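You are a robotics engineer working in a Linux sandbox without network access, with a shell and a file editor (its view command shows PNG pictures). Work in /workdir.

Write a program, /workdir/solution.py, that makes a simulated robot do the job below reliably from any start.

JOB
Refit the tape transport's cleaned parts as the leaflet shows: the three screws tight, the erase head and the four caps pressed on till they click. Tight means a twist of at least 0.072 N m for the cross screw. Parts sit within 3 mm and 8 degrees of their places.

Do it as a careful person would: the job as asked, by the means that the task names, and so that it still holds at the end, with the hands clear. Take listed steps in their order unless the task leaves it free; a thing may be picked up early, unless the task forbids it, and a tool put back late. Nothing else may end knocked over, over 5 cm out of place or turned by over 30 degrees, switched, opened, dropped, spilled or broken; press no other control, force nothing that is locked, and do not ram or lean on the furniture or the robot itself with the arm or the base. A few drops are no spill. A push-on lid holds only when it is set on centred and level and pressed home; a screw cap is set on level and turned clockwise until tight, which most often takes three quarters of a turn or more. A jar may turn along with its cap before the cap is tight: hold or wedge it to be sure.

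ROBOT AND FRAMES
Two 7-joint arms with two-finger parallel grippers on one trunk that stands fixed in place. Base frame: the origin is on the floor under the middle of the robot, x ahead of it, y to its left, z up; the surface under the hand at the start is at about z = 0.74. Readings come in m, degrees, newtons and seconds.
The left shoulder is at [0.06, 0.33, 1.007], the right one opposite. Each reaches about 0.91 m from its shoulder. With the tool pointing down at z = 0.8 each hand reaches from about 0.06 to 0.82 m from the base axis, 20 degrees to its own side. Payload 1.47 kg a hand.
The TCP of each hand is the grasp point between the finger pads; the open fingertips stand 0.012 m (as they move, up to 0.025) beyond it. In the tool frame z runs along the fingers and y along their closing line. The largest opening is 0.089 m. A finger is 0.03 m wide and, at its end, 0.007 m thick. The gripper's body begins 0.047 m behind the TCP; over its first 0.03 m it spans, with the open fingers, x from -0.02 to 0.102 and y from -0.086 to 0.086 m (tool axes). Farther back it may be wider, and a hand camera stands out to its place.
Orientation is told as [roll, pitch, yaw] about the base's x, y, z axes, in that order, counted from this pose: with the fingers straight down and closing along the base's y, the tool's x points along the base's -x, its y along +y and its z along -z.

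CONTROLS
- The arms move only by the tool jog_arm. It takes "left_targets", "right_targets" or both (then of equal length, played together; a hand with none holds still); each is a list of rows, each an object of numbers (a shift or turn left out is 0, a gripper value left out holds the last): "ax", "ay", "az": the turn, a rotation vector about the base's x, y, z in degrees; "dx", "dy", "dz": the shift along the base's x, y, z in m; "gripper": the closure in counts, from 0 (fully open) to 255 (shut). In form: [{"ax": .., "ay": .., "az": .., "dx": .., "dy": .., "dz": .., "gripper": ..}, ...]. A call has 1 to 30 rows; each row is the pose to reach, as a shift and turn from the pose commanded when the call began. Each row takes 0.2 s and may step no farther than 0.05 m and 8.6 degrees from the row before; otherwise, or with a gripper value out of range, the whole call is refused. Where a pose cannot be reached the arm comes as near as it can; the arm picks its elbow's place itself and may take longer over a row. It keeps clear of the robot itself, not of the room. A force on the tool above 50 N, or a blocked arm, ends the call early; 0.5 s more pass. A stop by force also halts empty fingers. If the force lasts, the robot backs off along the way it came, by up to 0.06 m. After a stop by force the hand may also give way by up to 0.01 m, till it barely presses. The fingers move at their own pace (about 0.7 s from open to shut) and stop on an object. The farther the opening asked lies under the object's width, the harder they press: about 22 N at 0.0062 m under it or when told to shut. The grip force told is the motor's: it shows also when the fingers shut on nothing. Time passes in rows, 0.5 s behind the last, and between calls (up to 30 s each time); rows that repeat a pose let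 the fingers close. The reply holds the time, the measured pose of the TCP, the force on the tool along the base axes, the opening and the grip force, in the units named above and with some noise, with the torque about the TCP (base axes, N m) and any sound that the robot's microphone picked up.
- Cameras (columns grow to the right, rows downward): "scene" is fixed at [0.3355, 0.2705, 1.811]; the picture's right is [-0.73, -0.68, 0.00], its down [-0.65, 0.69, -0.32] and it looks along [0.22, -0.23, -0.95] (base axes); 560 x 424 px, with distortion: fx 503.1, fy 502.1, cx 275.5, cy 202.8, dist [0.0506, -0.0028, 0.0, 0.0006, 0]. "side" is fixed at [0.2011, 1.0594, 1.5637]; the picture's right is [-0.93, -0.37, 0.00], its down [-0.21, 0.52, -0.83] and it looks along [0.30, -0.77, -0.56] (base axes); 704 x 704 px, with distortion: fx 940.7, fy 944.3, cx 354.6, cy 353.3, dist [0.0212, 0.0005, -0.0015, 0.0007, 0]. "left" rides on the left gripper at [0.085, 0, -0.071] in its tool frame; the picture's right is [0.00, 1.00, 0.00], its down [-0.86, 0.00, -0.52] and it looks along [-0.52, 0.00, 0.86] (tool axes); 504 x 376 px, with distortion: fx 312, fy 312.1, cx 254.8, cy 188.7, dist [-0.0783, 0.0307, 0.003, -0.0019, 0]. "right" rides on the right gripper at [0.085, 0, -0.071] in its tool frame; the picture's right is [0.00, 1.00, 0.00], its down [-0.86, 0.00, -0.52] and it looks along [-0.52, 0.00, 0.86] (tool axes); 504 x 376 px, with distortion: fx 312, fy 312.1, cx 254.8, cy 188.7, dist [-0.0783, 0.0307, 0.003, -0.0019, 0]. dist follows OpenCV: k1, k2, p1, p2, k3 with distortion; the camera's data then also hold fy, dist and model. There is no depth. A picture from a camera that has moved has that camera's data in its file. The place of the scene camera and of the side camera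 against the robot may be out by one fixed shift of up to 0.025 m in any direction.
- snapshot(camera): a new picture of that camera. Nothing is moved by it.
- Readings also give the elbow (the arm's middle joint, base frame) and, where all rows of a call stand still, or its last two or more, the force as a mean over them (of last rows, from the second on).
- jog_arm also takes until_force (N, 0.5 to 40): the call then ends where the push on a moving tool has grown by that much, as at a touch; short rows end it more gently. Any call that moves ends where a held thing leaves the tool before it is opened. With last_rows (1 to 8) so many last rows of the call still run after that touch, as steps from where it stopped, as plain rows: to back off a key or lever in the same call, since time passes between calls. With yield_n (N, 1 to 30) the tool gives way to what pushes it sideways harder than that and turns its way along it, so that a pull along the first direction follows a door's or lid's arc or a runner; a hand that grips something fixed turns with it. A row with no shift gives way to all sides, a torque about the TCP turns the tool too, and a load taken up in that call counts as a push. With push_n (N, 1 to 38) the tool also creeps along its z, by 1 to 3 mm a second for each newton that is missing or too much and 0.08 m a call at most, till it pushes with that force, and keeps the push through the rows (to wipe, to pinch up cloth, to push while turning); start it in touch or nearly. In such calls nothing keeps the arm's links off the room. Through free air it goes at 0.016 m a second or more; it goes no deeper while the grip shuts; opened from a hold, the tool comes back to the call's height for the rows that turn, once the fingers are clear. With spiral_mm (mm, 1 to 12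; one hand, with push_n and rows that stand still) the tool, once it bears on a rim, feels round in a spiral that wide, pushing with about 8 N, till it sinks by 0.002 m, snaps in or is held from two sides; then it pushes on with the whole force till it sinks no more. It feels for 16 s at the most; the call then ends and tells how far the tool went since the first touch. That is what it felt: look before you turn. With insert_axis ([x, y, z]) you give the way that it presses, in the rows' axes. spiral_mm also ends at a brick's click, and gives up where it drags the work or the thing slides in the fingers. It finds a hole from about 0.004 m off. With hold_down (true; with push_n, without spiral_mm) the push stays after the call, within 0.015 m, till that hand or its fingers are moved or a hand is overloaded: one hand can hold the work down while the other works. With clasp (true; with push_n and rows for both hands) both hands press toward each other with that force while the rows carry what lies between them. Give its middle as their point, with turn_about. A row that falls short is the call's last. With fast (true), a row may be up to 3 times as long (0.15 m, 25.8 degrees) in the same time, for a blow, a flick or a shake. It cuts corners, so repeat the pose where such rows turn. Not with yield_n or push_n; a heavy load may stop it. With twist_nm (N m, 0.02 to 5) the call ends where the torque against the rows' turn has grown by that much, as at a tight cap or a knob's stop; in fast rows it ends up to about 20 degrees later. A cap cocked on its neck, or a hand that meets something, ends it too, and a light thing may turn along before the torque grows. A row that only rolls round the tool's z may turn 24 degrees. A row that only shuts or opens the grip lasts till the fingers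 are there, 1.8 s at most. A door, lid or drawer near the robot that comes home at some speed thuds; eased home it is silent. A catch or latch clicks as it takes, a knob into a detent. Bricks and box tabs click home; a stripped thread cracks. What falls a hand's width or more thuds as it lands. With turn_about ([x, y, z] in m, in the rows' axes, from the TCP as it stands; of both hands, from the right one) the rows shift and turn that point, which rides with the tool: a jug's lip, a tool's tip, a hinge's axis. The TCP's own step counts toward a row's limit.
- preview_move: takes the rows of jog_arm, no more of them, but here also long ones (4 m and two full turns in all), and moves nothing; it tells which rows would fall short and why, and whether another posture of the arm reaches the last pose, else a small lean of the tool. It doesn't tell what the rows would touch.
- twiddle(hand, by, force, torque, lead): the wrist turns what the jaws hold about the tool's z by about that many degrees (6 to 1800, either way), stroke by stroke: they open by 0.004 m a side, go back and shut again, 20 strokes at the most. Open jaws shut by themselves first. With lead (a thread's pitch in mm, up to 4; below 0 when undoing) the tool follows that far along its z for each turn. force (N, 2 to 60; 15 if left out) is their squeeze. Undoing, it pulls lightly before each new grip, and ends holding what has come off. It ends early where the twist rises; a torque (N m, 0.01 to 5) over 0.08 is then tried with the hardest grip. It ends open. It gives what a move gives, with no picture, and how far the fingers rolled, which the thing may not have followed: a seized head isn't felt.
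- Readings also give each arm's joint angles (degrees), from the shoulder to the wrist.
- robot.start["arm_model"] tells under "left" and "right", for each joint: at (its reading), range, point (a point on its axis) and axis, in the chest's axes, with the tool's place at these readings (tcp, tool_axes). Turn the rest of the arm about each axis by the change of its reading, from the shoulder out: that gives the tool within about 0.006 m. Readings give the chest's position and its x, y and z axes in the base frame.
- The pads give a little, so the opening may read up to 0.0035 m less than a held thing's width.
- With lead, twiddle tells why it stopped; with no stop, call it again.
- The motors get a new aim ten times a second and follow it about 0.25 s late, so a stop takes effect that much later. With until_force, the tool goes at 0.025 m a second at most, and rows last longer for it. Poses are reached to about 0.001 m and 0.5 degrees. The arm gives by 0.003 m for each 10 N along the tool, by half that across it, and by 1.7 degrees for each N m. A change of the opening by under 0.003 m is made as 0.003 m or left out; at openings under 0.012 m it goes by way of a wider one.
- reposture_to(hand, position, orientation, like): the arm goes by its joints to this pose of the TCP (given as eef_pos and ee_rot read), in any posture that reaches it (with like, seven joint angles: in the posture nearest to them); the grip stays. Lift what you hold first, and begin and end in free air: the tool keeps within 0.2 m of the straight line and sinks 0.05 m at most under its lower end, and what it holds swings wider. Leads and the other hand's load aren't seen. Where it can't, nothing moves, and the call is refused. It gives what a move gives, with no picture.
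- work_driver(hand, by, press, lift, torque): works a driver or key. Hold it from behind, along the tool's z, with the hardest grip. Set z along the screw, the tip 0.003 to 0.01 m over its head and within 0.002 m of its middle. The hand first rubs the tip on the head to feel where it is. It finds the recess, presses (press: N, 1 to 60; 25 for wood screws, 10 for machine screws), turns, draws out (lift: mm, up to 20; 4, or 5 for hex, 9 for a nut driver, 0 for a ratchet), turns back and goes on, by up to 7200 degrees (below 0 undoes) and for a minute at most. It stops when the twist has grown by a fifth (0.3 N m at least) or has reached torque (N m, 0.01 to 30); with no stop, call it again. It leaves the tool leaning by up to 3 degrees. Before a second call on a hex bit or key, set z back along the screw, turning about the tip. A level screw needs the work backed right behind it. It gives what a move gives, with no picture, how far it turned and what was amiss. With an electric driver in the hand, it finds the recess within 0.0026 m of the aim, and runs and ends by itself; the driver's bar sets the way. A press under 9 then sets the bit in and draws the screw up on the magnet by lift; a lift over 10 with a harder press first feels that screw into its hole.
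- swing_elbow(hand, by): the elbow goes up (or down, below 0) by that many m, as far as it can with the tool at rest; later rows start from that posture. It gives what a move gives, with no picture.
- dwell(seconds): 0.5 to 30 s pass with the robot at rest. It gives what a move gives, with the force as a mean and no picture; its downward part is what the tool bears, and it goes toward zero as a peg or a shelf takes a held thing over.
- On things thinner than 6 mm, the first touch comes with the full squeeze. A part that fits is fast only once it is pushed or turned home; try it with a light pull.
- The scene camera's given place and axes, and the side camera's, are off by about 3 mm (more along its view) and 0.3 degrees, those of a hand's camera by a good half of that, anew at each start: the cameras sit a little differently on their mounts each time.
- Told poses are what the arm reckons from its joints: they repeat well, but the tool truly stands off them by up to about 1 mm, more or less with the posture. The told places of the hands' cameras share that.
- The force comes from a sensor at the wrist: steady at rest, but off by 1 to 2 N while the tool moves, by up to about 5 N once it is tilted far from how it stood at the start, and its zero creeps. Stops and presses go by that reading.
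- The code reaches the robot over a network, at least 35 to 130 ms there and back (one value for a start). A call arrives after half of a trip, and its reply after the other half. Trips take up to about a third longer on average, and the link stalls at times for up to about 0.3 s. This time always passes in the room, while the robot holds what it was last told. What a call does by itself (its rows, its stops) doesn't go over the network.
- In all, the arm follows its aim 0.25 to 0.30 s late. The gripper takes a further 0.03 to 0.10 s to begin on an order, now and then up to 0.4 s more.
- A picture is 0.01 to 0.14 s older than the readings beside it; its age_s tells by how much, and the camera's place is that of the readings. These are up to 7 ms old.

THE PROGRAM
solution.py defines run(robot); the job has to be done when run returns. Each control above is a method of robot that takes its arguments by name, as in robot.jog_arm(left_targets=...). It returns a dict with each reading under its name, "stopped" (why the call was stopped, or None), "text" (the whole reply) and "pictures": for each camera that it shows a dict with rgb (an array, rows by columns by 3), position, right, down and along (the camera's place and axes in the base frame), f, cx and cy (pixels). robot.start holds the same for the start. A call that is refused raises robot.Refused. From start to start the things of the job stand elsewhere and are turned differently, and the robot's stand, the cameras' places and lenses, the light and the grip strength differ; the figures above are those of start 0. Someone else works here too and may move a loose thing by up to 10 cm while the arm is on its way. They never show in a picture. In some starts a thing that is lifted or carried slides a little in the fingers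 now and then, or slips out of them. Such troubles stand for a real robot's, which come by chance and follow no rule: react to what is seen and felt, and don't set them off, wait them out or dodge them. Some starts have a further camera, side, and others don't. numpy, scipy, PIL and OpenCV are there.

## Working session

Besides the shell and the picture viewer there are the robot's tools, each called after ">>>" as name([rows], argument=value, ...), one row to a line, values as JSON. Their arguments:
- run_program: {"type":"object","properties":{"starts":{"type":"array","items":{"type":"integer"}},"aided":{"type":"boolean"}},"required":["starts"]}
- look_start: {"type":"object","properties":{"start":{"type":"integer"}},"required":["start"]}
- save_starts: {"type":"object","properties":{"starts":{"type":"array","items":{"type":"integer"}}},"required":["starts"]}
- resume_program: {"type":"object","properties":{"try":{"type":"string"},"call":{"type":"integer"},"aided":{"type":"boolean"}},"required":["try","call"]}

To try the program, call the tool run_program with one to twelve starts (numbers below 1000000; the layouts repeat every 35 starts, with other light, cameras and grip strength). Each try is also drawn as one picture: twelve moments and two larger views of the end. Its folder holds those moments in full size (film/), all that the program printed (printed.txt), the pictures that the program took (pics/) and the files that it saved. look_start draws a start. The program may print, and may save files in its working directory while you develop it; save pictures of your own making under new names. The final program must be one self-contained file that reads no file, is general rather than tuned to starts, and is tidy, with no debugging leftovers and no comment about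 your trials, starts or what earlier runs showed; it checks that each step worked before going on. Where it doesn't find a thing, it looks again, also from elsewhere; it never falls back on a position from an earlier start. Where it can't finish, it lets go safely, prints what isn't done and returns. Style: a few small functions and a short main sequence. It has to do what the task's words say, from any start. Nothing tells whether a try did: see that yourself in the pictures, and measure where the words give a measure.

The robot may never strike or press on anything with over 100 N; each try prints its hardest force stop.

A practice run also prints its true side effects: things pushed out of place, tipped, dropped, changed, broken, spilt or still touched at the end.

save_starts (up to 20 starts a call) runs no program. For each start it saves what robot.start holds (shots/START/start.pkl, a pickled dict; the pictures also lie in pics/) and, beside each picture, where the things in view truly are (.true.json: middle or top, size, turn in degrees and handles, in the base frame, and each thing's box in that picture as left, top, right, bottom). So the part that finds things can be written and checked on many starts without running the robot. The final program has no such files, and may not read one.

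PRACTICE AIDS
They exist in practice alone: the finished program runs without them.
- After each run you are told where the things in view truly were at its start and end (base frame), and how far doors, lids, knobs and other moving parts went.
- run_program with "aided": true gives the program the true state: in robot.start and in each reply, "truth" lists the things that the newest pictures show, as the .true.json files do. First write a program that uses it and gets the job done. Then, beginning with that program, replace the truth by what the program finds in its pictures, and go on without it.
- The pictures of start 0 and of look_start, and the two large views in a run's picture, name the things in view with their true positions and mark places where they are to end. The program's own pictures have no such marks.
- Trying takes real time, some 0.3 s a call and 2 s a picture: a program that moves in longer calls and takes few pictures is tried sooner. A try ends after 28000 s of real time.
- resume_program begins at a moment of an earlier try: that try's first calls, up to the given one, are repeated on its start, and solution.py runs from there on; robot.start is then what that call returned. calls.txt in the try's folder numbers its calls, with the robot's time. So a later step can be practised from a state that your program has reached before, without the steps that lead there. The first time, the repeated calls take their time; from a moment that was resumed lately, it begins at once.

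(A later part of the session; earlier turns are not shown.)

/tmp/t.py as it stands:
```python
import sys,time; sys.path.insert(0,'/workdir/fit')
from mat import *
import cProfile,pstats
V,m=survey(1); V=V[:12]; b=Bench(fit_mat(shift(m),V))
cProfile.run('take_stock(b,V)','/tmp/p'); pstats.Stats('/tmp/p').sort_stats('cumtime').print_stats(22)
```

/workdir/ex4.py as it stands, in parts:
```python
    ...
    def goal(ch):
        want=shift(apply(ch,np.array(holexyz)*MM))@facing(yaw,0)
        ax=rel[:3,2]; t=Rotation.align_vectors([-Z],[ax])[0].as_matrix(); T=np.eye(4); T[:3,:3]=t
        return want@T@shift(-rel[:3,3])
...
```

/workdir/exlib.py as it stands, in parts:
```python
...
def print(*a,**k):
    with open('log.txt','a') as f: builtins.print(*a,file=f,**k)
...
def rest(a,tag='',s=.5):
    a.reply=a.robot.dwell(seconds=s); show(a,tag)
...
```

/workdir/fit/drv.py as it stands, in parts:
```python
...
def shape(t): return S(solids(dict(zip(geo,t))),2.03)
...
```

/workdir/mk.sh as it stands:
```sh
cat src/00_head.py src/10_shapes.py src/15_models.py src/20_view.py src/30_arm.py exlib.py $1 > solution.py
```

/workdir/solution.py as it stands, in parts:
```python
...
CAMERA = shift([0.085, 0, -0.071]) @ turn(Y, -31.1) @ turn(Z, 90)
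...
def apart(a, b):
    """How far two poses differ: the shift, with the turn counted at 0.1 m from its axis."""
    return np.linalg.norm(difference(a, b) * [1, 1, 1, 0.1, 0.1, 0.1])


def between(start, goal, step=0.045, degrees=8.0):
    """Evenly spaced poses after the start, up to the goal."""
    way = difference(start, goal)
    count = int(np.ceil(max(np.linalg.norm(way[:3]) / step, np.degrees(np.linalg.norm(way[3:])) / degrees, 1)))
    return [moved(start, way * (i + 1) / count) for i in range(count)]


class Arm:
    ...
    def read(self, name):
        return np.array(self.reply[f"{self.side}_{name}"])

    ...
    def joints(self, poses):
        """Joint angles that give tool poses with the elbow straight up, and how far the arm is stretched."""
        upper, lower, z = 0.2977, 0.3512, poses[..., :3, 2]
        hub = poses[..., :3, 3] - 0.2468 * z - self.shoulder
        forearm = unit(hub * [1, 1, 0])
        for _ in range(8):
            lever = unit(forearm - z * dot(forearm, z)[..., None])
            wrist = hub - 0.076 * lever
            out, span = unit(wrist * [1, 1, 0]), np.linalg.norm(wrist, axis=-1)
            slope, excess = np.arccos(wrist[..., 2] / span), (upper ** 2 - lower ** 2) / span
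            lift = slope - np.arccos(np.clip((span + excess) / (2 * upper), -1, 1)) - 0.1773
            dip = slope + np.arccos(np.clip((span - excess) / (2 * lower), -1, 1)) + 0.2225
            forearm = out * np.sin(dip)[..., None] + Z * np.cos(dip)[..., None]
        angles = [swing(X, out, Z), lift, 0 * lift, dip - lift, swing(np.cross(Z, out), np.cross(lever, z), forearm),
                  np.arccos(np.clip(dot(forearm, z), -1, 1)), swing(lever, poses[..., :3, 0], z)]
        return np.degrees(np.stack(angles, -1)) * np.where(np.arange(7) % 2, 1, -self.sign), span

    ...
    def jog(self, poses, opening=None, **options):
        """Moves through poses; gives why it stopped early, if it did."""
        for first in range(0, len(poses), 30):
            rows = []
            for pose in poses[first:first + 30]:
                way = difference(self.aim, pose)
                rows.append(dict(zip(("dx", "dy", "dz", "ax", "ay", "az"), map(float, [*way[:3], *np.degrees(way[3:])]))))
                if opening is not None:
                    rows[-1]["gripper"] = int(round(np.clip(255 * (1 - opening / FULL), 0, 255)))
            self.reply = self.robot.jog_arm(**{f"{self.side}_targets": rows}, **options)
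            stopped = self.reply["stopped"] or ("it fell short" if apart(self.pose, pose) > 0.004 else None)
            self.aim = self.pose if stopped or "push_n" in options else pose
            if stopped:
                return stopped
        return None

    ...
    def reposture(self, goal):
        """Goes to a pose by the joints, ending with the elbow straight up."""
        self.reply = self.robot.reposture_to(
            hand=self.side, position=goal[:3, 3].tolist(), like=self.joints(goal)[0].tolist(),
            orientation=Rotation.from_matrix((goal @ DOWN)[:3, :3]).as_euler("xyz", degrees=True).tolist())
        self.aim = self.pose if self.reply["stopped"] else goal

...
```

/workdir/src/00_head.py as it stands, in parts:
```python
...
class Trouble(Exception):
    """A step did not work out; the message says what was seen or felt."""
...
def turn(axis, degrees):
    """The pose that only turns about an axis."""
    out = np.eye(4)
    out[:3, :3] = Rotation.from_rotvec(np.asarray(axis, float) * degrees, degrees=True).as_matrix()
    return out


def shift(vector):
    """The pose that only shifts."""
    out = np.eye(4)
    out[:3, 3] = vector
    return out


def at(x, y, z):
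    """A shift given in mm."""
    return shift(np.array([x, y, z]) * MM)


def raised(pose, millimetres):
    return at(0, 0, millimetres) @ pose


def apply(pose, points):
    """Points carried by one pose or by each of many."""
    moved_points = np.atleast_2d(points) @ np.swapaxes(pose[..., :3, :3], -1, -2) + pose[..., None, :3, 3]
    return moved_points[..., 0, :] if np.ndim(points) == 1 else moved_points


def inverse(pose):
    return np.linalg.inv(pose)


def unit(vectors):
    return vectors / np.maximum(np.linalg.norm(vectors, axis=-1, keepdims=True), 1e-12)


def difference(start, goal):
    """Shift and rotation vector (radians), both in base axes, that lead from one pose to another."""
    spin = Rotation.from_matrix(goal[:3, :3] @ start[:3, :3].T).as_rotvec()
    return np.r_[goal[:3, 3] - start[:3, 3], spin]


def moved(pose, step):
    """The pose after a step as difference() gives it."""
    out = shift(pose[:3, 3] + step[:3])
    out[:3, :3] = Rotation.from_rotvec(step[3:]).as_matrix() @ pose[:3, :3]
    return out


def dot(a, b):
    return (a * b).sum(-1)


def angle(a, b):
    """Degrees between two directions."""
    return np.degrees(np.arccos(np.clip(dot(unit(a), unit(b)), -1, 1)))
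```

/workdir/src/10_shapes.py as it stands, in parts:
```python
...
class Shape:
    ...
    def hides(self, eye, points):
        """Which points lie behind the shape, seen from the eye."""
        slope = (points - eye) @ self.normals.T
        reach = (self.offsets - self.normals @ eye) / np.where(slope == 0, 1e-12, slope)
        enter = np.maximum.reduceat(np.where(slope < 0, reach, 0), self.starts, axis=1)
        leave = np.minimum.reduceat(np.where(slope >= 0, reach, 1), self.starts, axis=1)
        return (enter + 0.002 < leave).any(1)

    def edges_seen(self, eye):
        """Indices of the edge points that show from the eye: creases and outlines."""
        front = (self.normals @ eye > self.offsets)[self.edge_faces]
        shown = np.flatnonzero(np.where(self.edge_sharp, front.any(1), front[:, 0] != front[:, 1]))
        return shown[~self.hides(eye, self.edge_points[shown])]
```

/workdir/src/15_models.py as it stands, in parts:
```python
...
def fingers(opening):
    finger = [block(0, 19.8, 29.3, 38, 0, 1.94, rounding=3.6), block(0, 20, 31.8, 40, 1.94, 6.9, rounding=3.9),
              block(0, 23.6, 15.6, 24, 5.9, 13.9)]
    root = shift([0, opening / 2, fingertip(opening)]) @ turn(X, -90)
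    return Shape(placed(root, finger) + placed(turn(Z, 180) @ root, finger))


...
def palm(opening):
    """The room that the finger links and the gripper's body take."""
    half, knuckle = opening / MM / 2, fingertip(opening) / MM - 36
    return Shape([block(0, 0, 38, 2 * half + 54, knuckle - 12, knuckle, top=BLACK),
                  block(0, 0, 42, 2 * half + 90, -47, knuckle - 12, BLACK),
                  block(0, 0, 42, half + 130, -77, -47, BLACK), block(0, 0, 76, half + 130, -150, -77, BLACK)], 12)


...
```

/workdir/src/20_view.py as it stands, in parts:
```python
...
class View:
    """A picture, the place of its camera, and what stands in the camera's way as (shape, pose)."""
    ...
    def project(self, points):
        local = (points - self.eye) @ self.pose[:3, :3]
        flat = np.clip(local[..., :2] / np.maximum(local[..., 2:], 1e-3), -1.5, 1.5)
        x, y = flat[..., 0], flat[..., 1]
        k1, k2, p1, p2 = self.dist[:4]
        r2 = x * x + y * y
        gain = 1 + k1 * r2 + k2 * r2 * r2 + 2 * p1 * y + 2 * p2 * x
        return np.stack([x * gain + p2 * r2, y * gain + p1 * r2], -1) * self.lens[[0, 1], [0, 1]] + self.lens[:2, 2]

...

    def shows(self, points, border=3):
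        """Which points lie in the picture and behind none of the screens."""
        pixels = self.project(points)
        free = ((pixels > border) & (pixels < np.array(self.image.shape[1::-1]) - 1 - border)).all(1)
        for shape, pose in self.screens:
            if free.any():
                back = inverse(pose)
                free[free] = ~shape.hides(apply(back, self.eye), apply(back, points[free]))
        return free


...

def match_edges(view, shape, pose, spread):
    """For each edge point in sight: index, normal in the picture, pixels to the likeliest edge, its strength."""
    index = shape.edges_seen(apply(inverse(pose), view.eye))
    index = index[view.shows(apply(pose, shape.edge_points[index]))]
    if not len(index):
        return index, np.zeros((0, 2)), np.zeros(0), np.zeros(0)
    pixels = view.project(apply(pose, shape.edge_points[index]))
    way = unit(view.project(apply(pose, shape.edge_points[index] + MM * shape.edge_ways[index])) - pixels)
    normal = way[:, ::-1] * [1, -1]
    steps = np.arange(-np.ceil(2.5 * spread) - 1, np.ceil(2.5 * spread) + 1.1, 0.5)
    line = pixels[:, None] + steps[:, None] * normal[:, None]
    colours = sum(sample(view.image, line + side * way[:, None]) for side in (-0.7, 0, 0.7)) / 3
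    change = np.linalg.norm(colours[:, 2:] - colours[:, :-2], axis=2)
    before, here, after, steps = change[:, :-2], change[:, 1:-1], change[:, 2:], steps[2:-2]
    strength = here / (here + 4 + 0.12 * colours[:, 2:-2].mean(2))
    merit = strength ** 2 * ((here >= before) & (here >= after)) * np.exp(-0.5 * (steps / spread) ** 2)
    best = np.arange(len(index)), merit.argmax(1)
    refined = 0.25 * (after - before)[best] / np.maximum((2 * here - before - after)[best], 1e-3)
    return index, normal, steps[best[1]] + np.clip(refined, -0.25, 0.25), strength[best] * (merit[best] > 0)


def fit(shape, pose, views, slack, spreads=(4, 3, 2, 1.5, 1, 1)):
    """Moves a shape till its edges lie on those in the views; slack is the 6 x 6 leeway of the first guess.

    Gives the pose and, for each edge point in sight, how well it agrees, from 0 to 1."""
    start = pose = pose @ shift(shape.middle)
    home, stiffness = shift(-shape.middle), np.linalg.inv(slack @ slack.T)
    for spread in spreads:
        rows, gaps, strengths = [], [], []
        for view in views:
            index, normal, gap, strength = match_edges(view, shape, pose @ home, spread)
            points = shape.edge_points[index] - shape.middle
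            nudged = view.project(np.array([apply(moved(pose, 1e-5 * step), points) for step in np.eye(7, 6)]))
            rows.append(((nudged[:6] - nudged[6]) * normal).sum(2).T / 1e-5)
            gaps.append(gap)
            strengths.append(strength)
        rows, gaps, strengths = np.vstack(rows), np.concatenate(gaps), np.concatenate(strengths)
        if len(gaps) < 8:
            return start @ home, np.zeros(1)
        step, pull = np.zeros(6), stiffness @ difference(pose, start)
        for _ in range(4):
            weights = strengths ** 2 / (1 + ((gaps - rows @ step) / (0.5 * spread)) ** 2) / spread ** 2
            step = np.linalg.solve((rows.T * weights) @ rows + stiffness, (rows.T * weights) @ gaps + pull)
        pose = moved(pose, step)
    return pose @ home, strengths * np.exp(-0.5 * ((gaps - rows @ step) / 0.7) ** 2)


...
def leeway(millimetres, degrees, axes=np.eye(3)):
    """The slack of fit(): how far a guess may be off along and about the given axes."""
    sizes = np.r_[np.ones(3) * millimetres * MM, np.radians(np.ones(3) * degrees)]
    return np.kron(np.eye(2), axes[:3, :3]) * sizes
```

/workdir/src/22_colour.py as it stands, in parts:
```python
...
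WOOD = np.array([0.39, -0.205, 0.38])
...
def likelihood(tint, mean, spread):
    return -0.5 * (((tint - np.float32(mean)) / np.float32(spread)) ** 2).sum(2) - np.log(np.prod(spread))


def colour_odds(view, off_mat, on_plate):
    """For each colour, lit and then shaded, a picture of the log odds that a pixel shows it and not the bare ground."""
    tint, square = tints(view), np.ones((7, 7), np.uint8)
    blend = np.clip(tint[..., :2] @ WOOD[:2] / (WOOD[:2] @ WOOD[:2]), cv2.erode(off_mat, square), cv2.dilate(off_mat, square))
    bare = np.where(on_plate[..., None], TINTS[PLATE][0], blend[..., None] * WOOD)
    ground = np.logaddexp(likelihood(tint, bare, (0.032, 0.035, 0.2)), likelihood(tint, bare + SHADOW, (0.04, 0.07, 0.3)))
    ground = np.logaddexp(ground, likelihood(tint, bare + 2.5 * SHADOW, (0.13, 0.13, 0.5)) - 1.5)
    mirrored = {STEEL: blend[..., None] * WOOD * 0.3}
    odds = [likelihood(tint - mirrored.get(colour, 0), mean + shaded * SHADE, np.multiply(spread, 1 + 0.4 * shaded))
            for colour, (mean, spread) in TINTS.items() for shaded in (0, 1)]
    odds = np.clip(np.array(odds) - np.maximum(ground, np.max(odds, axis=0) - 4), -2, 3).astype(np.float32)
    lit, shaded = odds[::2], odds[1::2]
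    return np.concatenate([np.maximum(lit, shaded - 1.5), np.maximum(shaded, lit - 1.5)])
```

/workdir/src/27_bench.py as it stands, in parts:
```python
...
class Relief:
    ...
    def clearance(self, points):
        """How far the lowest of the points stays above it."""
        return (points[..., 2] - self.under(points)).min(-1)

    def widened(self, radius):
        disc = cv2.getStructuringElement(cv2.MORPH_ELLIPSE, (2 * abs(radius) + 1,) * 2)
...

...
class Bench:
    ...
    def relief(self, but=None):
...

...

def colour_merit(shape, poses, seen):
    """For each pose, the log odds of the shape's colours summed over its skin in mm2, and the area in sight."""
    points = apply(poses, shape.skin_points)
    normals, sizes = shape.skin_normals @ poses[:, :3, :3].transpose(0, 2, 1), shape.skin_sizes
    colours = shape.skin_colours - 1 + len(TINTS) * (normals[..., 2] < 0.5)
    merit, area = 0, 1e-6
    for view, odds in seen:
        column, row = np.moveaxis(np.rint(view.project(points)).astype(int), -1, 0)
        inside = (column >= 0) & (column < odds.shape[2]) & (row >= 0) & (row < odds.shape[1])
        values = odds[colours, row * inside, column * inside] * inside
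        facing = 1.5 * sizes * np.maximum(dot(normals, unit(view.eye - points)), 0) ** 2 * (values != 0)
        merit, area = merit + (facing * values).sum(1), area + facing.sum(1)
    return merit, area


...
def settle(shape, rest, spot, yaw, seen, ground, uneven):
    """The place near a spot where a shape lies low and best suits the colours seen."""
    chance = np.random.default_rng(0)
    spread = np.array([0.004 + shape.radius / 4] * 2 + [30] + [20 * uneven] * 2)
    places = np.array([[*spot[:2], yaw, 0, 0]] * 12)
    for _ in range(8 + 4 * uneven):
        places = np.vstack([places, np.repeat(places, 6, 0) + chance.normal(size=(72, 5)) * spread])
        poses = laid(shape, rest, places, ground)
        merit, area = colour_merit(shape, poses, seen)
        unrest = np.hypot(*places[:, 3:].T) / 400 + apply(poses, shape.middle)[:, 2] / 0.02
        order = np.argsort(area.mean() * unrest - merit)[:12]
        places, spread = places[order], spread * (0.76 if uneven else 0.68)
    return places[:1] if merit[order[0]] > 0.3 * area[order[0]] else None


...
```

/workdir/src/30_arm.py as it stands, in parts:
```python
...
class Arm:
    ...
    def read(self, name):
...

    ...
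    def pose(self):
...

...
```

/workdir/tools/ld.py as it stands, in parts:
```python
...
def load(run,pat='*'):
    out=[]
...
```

```bash
cd /workdir; python - <<'E'
s=open('src/00_head.py').read()
s=s.replace("    return vectors / np.maximum(np.linalg.norm(vectors, axis=-1, keepdims=True), 1e-12)","    return vectors / np.sqrt(dot(vectors, vectors) + 1e-24)[..., None]")
s=s.replace("    return (a * b).sum(-1)",'    return np.einsum("...i,...i", a, b)')
open('src/00_head.py','w').write(s)
s=open('src/10_shapes.py').read()
a=s.index('        slope = (points - eye)'); b=s.index('    def edges_seen')
s=s[:a]+'''        rays, room = np.float32(points - eye).T, np.float32(self.offsets - self.normals @ eye)
        hidden = np.zeros(len(points), bool)
        for first, last in zip(self.starts, [*self.starts[1:], len(room)]):
            share = np.float32(self.normals[first:last] / (room[first:last, None] + 1e-12)) @ rays
            front = room[first:last] < 0
            hidden |= share[front].min(0, initial=1e6) * 0.998 > share[~front].max(0, initial=1)
        return hidden

'''+s[b:]
open('src/10_shapes.py','w').write(s)
s=open('src/20_view.py').read()
s=s.replace('''def match_edges(view, shape, pose, spread):
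    """For each edge point in sight: index, normal in the picture, pixels to the likeliest edge, its strength."""
    index = shape.edges_seen(apply(inverse(pose), view.eye))
    index = index[view.shows(apply(pose, shape.edge_points[index]))]
    if not len(index):
        return index, np.zeros((0, 2)), np.zeros(0), np.zeros(0)
''','''def match_edges(view, shape, pose, index, spread):
    """For some edge points: the normal in the picture, the pixels to the likeliest edge, and its strength."""
''').replace("    return index, normal, steps","    return normal, steps")
s=s.replace('''    def shows(self''','''    def edges_of(self, shape, pose):
        """Indices of a shape's edge points that are in sight."""
        index = shape.edges_seen(apply(inverse(pose), self.eye))
        return index[self.shows(apply(pose, shape.edge_points[index]))]

    def shows(self''')
s=s.replace('''    for spread in spreads:
        rows, gaps, strengths = [], [], []
        for view in views:
            index, normal, gap, strength = match_edges(view, shape, pose @ home, spread)
''','''    for turn_number, spread in enumerate(spreads):
        if turn_number % 3 == 0:
            sights = [(view, index) for view in views if len(index := view.edges_of(shape, pose @ home)) >= 8]
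        if not sights:
            return start @ home, np.zeros(1)
        rows, gaps, strengths = [], [], []
        for view, index in sights:
            normal, gap, strength = match_edges(view, shape, pose @ home, index, spread)
''').replace('''        if len(gaps) < 8:
            return start @ home, np.zeros(1)
''','')
s=s.replace('''        local = (points - self.eye) @ self.pose[:3, :3]
        flat = np.clip(local[..., :2] / np.maximum(local[..., 2:], 1e-3), -1.5, 1.5)
        x, y = flat[..., 0], flat[..., 1]
''','''        x, y, depth = np.tensordot(self.pose[:3, :3].T, points - self.eye, (1, -1))
        x, y = (np.clip(part / np.maximum(depth, 1e-3), -1.5, 1.5) for part in (x, y))
''').replace('''        return np.stack([x * gain + p2 * r2, y * gain + p1 * r2], -1) * self.lens[[0, 1], [0, 1]] + self.lens[:2, 2]''','''        (fx, _, cx), (_, fy, cy) = self.lens[:2]
        return np.stack([(x * gain + p2 * r2) * fx + cx, (y * gain + p1 * r2) * fy + cy], -1)''')
s=s.replace("change = np.linalg.norm(colours[:, 2:] - colours[:, :-2], axis=2)","change = np.sqrt(dot(*[colours[:, 2:] - colours[:, :-2]] * 2))").replace("0.12 * colours[:, 2:-2].mean(2)","colours[:, 2:-2] @ np.full(3, 0.04)")
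open('src/20_view.py','w').write(s)
s=open('src/22_colour.py').read()
s=s.replace("    return -0.5 * (((tint - np.float32(mean)) / np.float32(spread)) ** 2).sum(2) - np.log(np.prod(spread))","    away = (tint - np.float32(mean)) / np.float32(spread)\n    return -0.5 * dot(away, away) - np.float32(np.log(np.prod(spread)))").replace("blend[..., None] * WOOD * 0.3}","np.float32(blend[..., None] * WOOD * 0.3)}")
open('src/22_colour.py','w').write(s)
s=open('src/27_bench.py').read()
s=s.replace('''def colour_merit(shape, poses, seen):''','''def colour_merit(shape, poses, seen, most=2000):''').replace('''    points = apply(poses, shape.skin_points)
    normals, sizes = shape.skin_normals @ poses[:, :3, :3].transpose(0, 2, 1), shape.skin_sizes
    colours = shape.skin_colours - 1''','''    every = 1 + len(shape.skin_points) // most
    points, sizes = apply(poses, shape.skin_points[::every]), every * shape.skin_sizes[::every]
    normals = shape.skin_normals[::every] @ poses[:, :3, :3].transpose(0, 2, 1)
    colours = shape.skin_colours[::every] - 1''').replace("merit, area = colour_merit(shape, poses, seen)","merit, area = colour_merit(shape, poses, seen, 280)")
open('src/27_bench.py','w').write(s)
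E
OMP_NUM_THREADS=1 python /tmp/t.py | cut -c1-130 | tail -24 | head -16; sh fit/det2.sh 9,20 1,3
```

```text
        1    0.000    0.000   32.987   32.987 {built-in method builtins.exec}
        1    0.006    0.006   32.987   32.987 <string>:1(<module>)
        1    0.005    0.005   32.981   32.981 /workdir/src/27_bench.py:224(take_stock)
        4    0.001    0.000   27.909    6.977 /workdir/src/27_bench.py:208(find_all)
       66    0.022    0.000   25.702    0.389 /workdir/src/27_bench.py:164(recognise)
      261    0.001    0.000   12.777    0.049 /workdir/src/20_view.py:96(best_fit)
     1044    0.002    0.000   12.776    0.012 {built-in method builtins.max}
      582    0.005    0.000   12.773    0.022 /workdir/src/20_view.py:100(<genexpr>)
      321    0.528    0.002   12.765    0.040 /workdir/src/20_view.py:68(fit)
      306    0.182    0.001   12.501    0.041 /workdir/src/27_bench.py:149(settle)
     3083    3.063    0.001    9.309    0.003 /workdir/src/27_bench.py:124(colour_merit)
     6435    2.213    0.000    6.952    0.001 /workdir/src/20_view.py:51(match_edges)
    33747    2.860    0.000    5.727    0.000 /workdir/src/20_view.py:15(project)
       24    0.235    0.010    5.004    0.209 /workdir/src/27_bench.py:91(evidence)
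       24    0.546    0.023    3.310    0.138 /workdir/src/22_colour.py:34(colour_odds)
     3085    0.572    0.000    3.109    0.001 /workdir/src/27_bench.py:140(laid)
== 9 30s chassis [663.3, -109.4, 779.3, -0.0, -0.0, -90.0] [0.663, -0.11, 0.781] -90.0 missing []
   merit/skin dict_values([0.41, 2.01, 1.34, 1.4, 0.44, 0.85, 0.57, 0.38, 0.73, 0.71, 0.37, 0.5])
  retaining cap  [ 781. -469.  747.] tilt 90 merit 567 [0.42 2.62 1.  ] err [ 0.6  0.7 -0.1] true tilt 86 yaw -112.0
    screw [ 668 -333  751] 82 m212 [0.32 1.93 1.  ]
    screw [ 787 -272  743] 82 m200 [0.45 1.88 1.  ]
    screw [ 668 -519  751] 83 m202 [0.36 1.67 1.  ]
== 20 29s chassis [713.2, 40.3, 779.3, -0.1, -0.1, -90.0] [0.713, 0.04, 0.781] -90.0 missing ['screw', 'screw']
   merit/skin dict_values([0.41, 1.16, 1.44, 0.8, 0.7, 0.97, 0.61, 0.17, 0.71, 0.7, 0.28, 0.45])
    screw [ 820 -380  748] 108 m182 [0.4  0.91 0.  ]
== 1 29s chassis [720.4, -117.7, 779.9, -0.1, 0.0, 95.7] [0.72, -0.118, 0.781] 96.0 missing []
   merit/skin dict_values([0.4, 1.75, 1.21, 1.14, 0.52, 1.05, 0.63, 0.94, 0.58, 0.76, 0.12, 0.46])
    screw [ 648 -473  751] 82 m253 [0.39 1.76 1.  ]
    screw [ 654 -514  751] 83 m205 [0.35 1.44 1.  ]
    screw [ 721 -344  751] 83 m187 [0.34 1.74 1.  ]
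== 3 27s chassis [644.2, 5.0, 778.9, -0.1, 0.1, 2.1] [0.644, 0.005, 0.781] 2.0 missing []
   merit/skin dict_values([0.4, 2.06, 1.13, 0.93, 0.6, 0.85, 0.46, 0.67, 0.79, 0.55, 0.64, 0.34])
    screw [ 734 -431  751] 82 m247 [0.35 1.75 1.  ]
    screw [ 784 -428  743] 82 m180 [0.4  0.98 1.  ]
    screw [ 748 -217  751] 83 m137 [0.31 1.04 1.  ]
```

```bash
cd /workdir; cat exwork.py; grep -h -i "twist\|driver\|turned" runs/01[5-9]*/log.txt runs/02[01]*/log.txt | cut -c1-520 | sed 's/err .* w / /' | tail -14; cat runs/025_start1/calls.txt | head -8; python - <<'E'
import pickle
s=pickle.load(open('/workdir/shots/0/start.pkl','rb')); print([k for k in s]); print({k:v for k,v in s['pictures']['left'].items() if k!='rgb'})
E
```

```text
def work(a,**k):
    t=a.reply['t']
    try:
        a.reply=a.robot.work_driver(hand=a.side,**k); print({k:v for k,v in a.reply.items() if not k.startswith(('left_','right_','text','chest'))})
    except a.robot.Refused as e:
        print('REFUSED',e); a.reply=a.robot.dwell(seconds=.5)
    a.aim=a.pose; show(a,'work %.0fs'%(a.reply['t']-t)); print(' rot',a.read('ee_rot'),a.read('joint angles')); snap(a,'done')
{'stopped': None, 't': 552.2, 'turned': 358.0, 'pictures': {}}
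work 25s l 552.2  29.2 22.1 turned: 358.0
{'stopped': None, 't': 570.9, 'turned': 359.0, 'pictures': {}}
work 19s l 570.9  29.2 21.6 turned: 359.0
{'stopped': None, 't': 630.2, 'turned': 31.0, 'pictures': {}}
work 53s l 630.2  29.7 21.1 turned: 31.0
{'stopped': 'the bit has left its recess', 't': 640.4, 'turned': 55.0, 'pictures': {}}
work 10s l 640.4  29.7 21.6 turned: 55.0 | stopped: the bit has left its recess
{'stopped': None, 't': 677.1, 'turned': 119.0, 'pictures': {}}
work 37s l 677.1  29.2 22.5 turned: 119.0
{'stopped': 'the bit has left its recess', 't': 686.9, 'turned': 55.0, 'pictures': {}}
work 10s l 686.9  29.2 21.9 turned: 55.0 | stopped: the bit has left its recess
{'stopped': None, 't': 747.0, 'turned': 119.0, 'pictures': {}}
work 60s l 747.0  29.7 22.0 turned: 119.0
1 2.4 s jog_arm
2 7.3 s reposture_to
3 8.4 s jog_arm
4 8.5 s snapshot
5 9.8 s jog_arm
6 12.7 s jog_arm
7 17.6 s reposture_to
8 18.8 s jog_arm
['stopped', 'text', 't', 'left_eef_pos', 'left_ee_rot', 'left_contact_force', 'left_wrist_torque', 'left_width', 'left_finger_force', 'left_joint angles', 'left_elbow', 'right_eef_pos', 'right_ee_rot', 'right_contact_force', 'right_wrist_torque', 'right_width', 'right_finger_force', 'right_joint angles', 'right_elbow', 'chest position', 'chest axes', 'pictures', 'arm_model']
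{'position': array([0.3666, 0.0953, 1.088 ]), 'right': array([7.0e-04, 1.0e+00, 1.5e-03]), 'down': array([ 0.8556, -0.0013,  0.5177]), 'along': array([ 0.5177,  0.001 , -0.8556]), 'f': 312.0, 'cx': 254.8, 'cy': 188.7, 'fy': 312.1, 'dist': array([-0.0783,  0.0307,  0.003 , -0.0019,  0.    ]), 'model': 'radial', 'age_s': 0.024}
```

```bash
cd /workdir; for d in 017 018 019 020 021; do echo == $d; grep -h "stopped\|REFUSED\|work \|driver in" runs/${d}*/log.txt | grep -v "^{" | cut -c1-330 | sed 's/err .* F / F /' | head -14; done; ls tools; cat runs/025_start1/printed.txt | head
```

```text
== 017
free 0.02 ['stopped in row 5 (', '-']
grip 0.04 [('stopped in row 3 (', -46.6, -0.02), ('stopped in row 2 (', -41.6, 0.0)]
grip 0.06 [('stopped in row 2 (', -45.0, -0.01), ('stopped in row 3 (', -46.3, -0.01)]
grip 0.08 [('stopped in row 3 (', -44.8, -0.02), ('stopped in row 3 (', -52.0, -0.02)]
== 018
 driver in right tip [128.4  -0.2  26.6] rear [-75.2  -0.3  13.2] 0.54
 driver in right tip [128.2  -0.5  27. ] rear [-75.3  -0.1  13.3] 0.48
 driver in left tip [  4.4  -0.  178.6] rear [ -3.4  -0.6 -25.3] 0.5
 driver in left tip [  6.6  -0.5 178.6] rear [ -4.9  -0.5 -25. ] 0.46
== 019
== 020
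work 58s l 307.1  F [ 0.5 -0.3  0.4] T [-0.07 -0.02  0.  ] w 29.2 21.9 turned: 448.0
work 33s l 339.7  F [ 0.4 -0.3 -0.2] T [-0.04  0.    0.01] w 29.2 22.0 turned: 449.0
work 29s l 369.1  F [ 0.3 -0.3  0.1] T [-0.06 -0.05  0.01] w 29.2 22.1 turned: 447.0
work 3s l 371.8  F [-0.1  0.3  1.3] T [-0.12 -0.01 -0.02] w 29.2 22.0 turned: 7.0 | stopped: the twist has grown
work 8s l 379.8  F [0.1 0.1 0.4] T [-0.01  0.01  0.  ] w 29.2 21.6 turned: 0.0 | stopped: the twist has grown
== 021
REFUSED the controller broke the call off; the robot may have moved
work 58s l 306.8  F [-0.1 -0.2  0.3] T [0.   0.02 0.  ] w 29.2 22.1 
work 37s l 350.4  F [ 0.9 -0.8  1.1] T [-0.17 -0.18 -0.01] w 29.2 22.1 turned: 358.0
REFUSED the controller broke the call off; the robot may have moved
work 58s l 415.1  F [ 0.2 -0.1 -0.5] T [ 0.    0.05 -0.01] w 29.2 21.8 
REFUSED the controller broke the call off; the robot may have moved
work 55s l 478.9  F [ 0.2 -0.1  0.2] T [0.   0.02 0.  ] w 29.2 22.6 
work 48s l 526.8  F [ 0.1 -0.1 -0.5] T [ 0.01  0.05 -0.01] w 29.2 21.6 turned: 221.0
work 25s l 552.2  F [ 0.2 -0.1 -0.4] T [ 0.01  0.06 -0.02] w 29.2 22.1 turned: 358.0
work 19s l 570.9  F [ 0.3  0.  -0.4] T [-0.02  0.08 -0.02] w 29.2 21.6 turned: 359.0
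work 53s l 630.2  F [ 0.2  0.1 -0.5] T [-0.03  0.06 -0.02] w 29.7 21.1 turned: 31.0
work 10s l 640.4  F [-0.1  0.   0.6] T [ 0.04 -0.08  0.02] w 29.7 21.6 turned: 55.0 | stopped: the bit has left its recess
work 37s l 677.1  F [ 0.1 -0.2 -0.5] T [ 0.01  0.04 -0.01] w 29.2 22.5 turned: 119.0
work 10s l 686.9  F [ 0.4 -0.4 -0.2] T [ 0.    0.04 -0.01] w 29.2 21.9 turned: 55.0 | stopped: the bit has left its recess
base.py
bundle.py
dev.py
ld.py
mont.py
mos.py
rel.py
sh.py
tab.py
```

```bash
cd /workdir; cat > src/30_arm.py <<'E'


# ---------------------------------------------------------------- arms

DOWN = turn(Y, 180)
FULL = 0.0888


def facing(yaw, tilt=0):
    """The tool pointing down with its camera toward a compass direction; a tilt turns the camera's side up."""
    return turn(Z, yaw + 180) @ turn(Y, tilt) @ DOWN


def swing(a, b, axis):
    """Degrees from one direction to another about an axis."""
    return np.degrees(np.arctan2(dot(np.cross(a, b), axis), dot(a, b)))


def apart(a, b):
    """How far two poses differ: the shift, with the turn counted at 0.1 m from its axis."""
    return np.linalg.norm(difference(a, b) * [1, 1, 1, 0.1, 0.1, 0.1])


def between(start, goal, step=0.045):
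    """Evenly spaced poses after the start, up to the goal."""
    way = difference(start, goal)
    count = int(np.ceil(max(np.linalg.norm(way[:3]) / step, np.degrees(np.linalg.norm(way[3:])) / 8, 1)))
    return [moved(start, way * (i + 1) / count) for i in range(count)]


def row_of(numbers):
    return dict(zip(("dx", "dy", "dz", "ax", "ay", "az"), map(float, [*numbers[:3], *np.degrees(numbers[3:])])))


def body_points(opening):
    """Points all over the gripper's body, its camera and the wrist."""
    return np.vstack([points for shape in (palm(opening), WRIST) for points in (shape.edge_points, shape.skin_points)])


class Arm:
    """One arm with its hand and camera. What it holds is a Thing with a pose in the tool's frame."""

    def __init__(self, robot, side):
        self.robot, self.side, self.reply = robot, side, robot.start
        self.sign = 1 if side == "left" else -1
        shoulder = robot.start["arm_model"][side]["point"][0]
        self.shoulder = robot.start["chest position"] + np.dot(shoulder, robot.start["chest axes"])
        self.parking = at(550, 450 * self.sign, 1030) @ facing(0)
        self.aim, self.mount, self.clicks = self.pose, CAMERA, 0
        self.bench = self.other = self.held = None

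    def read(self, name):
        return np.array(self.reply[f"{self.side}_{name}"])

    @property
    def pose(self):
        roll, pitch, yaw = self.read("ee_rot")
        return shift(self.read("eef_pos")) @ turn(Z, yaw) @ turn(Y, pitch) @ turn(X, roll) @ DOWN

    @property
    def width(self):
        return round(float(self.read("width")), 4)

    def bearing(self, point):
        return swing(X, (point - self.shoulder) * [1, 1, 0], Z)

    def joints(self, poses):
        """Joint angles that give tool poses with the elbow straight up, and how far the arm is stretched."""
        upper, lower, z = 0.2977, 0.3512, poses[..., :3, 2]
        hub = poses[..., :3, 3] - 0.2468 * z - self.shoulder
        forearm = unit(hub * [1, 1, 0])
        for _ in range(8):
            lever = unit(forearm - z * dot(forearm, z)[..., None])
            wrist = hub - 0.076 * lever
            out, span = unit(wrist * [1, 1, 0]), np.linalg.norm(wrist, axis=-1)
            slope, excess = np.arccos(wrist[..., 2] / span), (upper ** 2 - lower ** 2) / span
            lift = slope - np.arccos(np.clip((span + excess) / (2 * upper), -1, 1)) - 0.1773
            dip = slope + np.arccos(np.clip((span - excess) / (2 * lower), -1, 1)) + 0.2225
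            forearm = out * np.sin(dip)[..., None] + Z * np.cos(dip)[..., None]
        angles = [swing(X, out, Z), np.degrees(lift), 0 * lift, np.degrees(dip - lift),
                  swing(np.cross(Z, out), np.cross(lever, z), forearm), angle(forearm, z), swing(lever, poses[..., :3, 0], z)]
        return np.stack(angles, -1) * np.where(np.arange(7) % 2, 1, -self.sign), span

    def effort(self, poses, margin=0):
        """A cost for each tool pose; endless at full stretch, by the other arm, or with a straight or wound-up wrist."""
        angles, span = self.joints(poses)
        _, _, _, _, twist, bend, roll = np.moveaxis(abs(angles), -1, 0)
        across = self.sign * np.minimum(poses[..., 1, 3] * self.sign, (poses[..., 1, 3] - 0.25 * poses[..., 1, 2]) * self.sign)
        possible = ((span < 0.645 - 0.005 * margin) & (span > 0.25) & (twist < 140 - 30 * margin) & (bend > 12 + 6 * margin)
                    & (roll < 170 - 10 * margin) & (across * self.sign > -0.25 + 0.02 * margin))
        return np.where(possible, (span / 0.645) ** 20 + (twist / 90) ** 2 + (20 / (bend + 1)) ** 2 + (roll / 150) ** 2, np.inf)

    def call(self, control, **arguments):
        self.reply = getattr(self.robot, control)(**arguments)
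        self.clicks += "click" in self.reply["text"]
        return self.reply["stopped"]

    def jog(self, poses, opening=None, **options):
        """Moves through poses; gives why it stopped early, if it did."""
        grip = {} if opening is None else {"gripper": int(round(np.clip(255 * (1 - opening / FULL), 0, 255)))}
        for batch in (poses[first:first + 30] for first in range(0, len(poses), 30)):
            rows = [row_of(difference(self.aim, pose)) | grip for pose in batch]
            stopped = self.call("jog_arm", **{f"{self.side}_targets": rows}, **options)
            if not options and not stopped and apart(self.pose, batch[-1]) > 0.012:
                stopped = "it fell short"
            if stopped:
                way = unit(difference(self.aim, batch[-1])[:3])
                self.aim = shift(way * (way @ difference(self.aim, self.pose)[:3])) @ self.aim if options else self.pose
                return stopped
            self.aim = batch[-1]
        return None

    def move(self, poses, opening=None):
        if stopped := self.jog(poses, opening):
            raise Trouble(f"the {self.side} arm stopped: {stopped}")

    def go(self, goal, opening=None, step=0.02):
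        """Goes straight through free air and comes to rest at the goal."""
        self.move(between(self.aim, goal, step) + [goal] * 2, opening)
        for waited in (False, True, True):
            if apart(self.pose, goal) > 0.002:
                self.aim = self.pose if waited else self.aim
                self.move(between(self.aim, goal) + [goal] * 2)

    def touch(self, goal, force, step=0.001):
        """Goes straight toward the goal till it meets that force; tells whether it did."""
        return bool(self.jog(between(self.aim, goal, step) + [goal], until_force=force))

    def grip(self, opening):
        self.move([self.aim] * 2, opening)

    def align(self, goal, point=np.zeros(3), tolerance=0.0004):
        """Comes down to a pose again and again, as each arrival errs anew, till a point on the tool is over its place."""
        errors = []
        for _ in range(7):
            self.move(between(self.aim, raised(goal, 3), 0.01) + [goal] * 2)
            errors.append((apply(self.pose, point) - apply(goal, point)) * [1, 1, 0])
            if np.linalg.norm(errors[-1]) < tolerance:
                return
            if len(errors) % 2 == 0:
                self.aim = shift(0.6 * np.mean(errors[-2:], axis=0)) @ self.aim

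    def sweep(self, start, goal, winding):
        """Poses from one to another that tilt and roll the tool evenly, with so many extra turns."""
        ends = []
        for pose in (start, goal):
            tilt, bearing = Rotation.align_vectors([pose[:3, 2]], [-Z])[0], self.bearing(pose[:3, 3])
            roll = (swing(X, tilt.inv().apply(pose[:3, 0]), Z) - bearing + 180) % 360 - 180
            ends.append(np.r_[pose[:3, 3], tilt.as_rotvec(degrees=True), bearing + roll + 360 * winding * len(ends)])
        way = ends[1] - ends[0]
        count = int(np.ceil(max(np.linalg.norm(way[:3]) / 0.045, (np.linalg.norm(way[3:6]) + abs(way[6])) / 8, 1)))
        return [shift(step[:3]) @ turn(step[3:6], 1) @ facing(step[6]) for step in np.linspace(*ends, count + 1)[1:]]

    def route(self, goal, opening):
        """Poses that lead up, across and down to a goal, clear of all that stands on the table."""
        ground, points = self.bench.relief().widened(10), [fingers(opening).feet, body_points(opening)]
        points = np.vstack(points + ([apply(self.held.pose, self.held.shape.feet)] if self.held else []))
        for detour, level, winding in itertools.product((0, 1), np.arange(0.8, 1.1, 0.025), (0, 1, -1)):
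            start, end = (shift(Z * max(level - pose[2, 3], 0)) @ pose for pose in (self.aim, goal))
            middle = shift([0.52, (start[1, 3] + end[1, 3]) / 2, max(level, 0.9)]) @ facing(0)
            across = self.sweep(start, middle, 0) + self.sweep(middle, end, winding) if detour else self.sweep(start, end, winding)
            poses = np.array([start] + across)
            smooth = abs(np.diff(self.joints(poses)[0], axis=0)).max() < 30 and np.isfinite(self.effort(poses[1:])).all()
            if smooth and ground.clearance(apply(poses, points)).min() > 0.012:
                up = between(self.aim, start, 0.03) + [start] if start[2, 3] > self.aim[2, 3] else []
                return up + across + [end] * bool(end[2, 3] > goal[2, 3])
        raise Trouble(f"the {self.side} arm has no free way")

    def travel(self, goal, opening=None):
        """Goes to a pose anywhere over the table, once the other arm is out of the way."""
        if not self.other.held and goal is not self.parking:
            self.other.park()
        self.move(self.route(goal, max(self.width, opening or 0)), opening)
        self.go(goal, step=0.03)

    def park(self):
        if apart(self.aim, self.parking) > 0.02:
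            self.travel(self.parking)
            if abs(self.read("joint angles")[2]) > 30:
                self.reposture(self.parking)

    def reposture(self, goal):
        """Goes to a pose by the joints, ending with the elbow straight up."""
        orientation = Rotation.from_matrix((goal @ DOWN)[:3, :3]).as_euler("xyz", degrees=True)
        stopped = self.call("reposture_to", hand=self.side, position=goal[:3, 3].tolist(),
                            orientation=orientation.tolist(), like=self.joints(goal)[0].tolist())
        self.aim = self.pose if stopped else goal

    def look(self):
        """A view through the hand's camera; the arm is to be at rest."""
        picture = self.robot.snapshot(camera=self.side)["pictures"][self.side]
        return View(picture, self.pose @ self.mount, [(fingers(self.width), self.pose), (palm(FULL), self.pose)])

    def calibrate(self):
        """Measures how the camera sits on the hand, by the open fingers in its picture; gives that view."""
        view = self.look()
        view.screens, screens = [], view.screens
        hand, agreement = fit(fingers(self.width), self.pose, [view], leeway(2, 0.2), (6, 4, 3, 2, 1.5, 1, 1))
        if agreement.mean() < 0.2:
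            raise Trouble(f"the {self.side} camera does not show the fingers")
        self.mount = inverse(hand) @ view.pose
        view.pose, view.screens = self.pose @ self.mount, screens
        return view
E
cat > src/40_plan.py <<'E'


# ---------------------------------------------------------------- choosing how to hold and carry

OPEN_BY, RELEASE_BY = 0.009, 0.005


class Room:
    """Tells how well a hand fits in among the things on the table."""

    def __init__(self, relief):
        self.relief, self.snug, self.ample, self.wide = relief, *(relief.widened(radius) for radius in (1, 3, 9))

    def strain(self, arm, tools, openings):
        """A cost for each tool pose, with the fingers at each of the openings; endless where it cannot be taken."""
        tilt, skew = angle(tools[:, :3, 2], -Z), abs(angle(tools[:, :3, 1], Z) - 90)
        cost = np.where((tilt < 68) & (skew < 25), (tilt / 45) ** 2 + (skew / 10) ** 2, np.inf)
        jaws = np.vstack([fingers(opening).edge_points for opening in openings])
        jaws = jaws[::1 + len(jaws) // 700]

        def overlap(relief, points, poses):
            return -relief.clearance(apply(np.float32(poses), np.float32(points)))

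        for extra in (lambda poses: arm.effort(poses, 1),
                      lambda poses: arm.effort(np.maximum(poses, shift(0.86 * Z) - 9 * (shift(Z) == np.eye(4))), 1) * 0.01,
                      lambda poses: np.where(overlap(self.snug, jaws, poses) > 0.0005, np.inf, 0),
                      lambda poses: np.clip(overlap(self.ample, jaws, poses) / 0.002 + 0.5, 0, 2),
                      lambda poses: np.where(overlap(self.wide, body_points(max(openings)), poses) > -0.003, np.inf, 0)):
            open_ones = np.isfinite(cost)
            cost[open_ones] += extra(tools[open_ones])
        return cost
E
```

```text
(no output)
```

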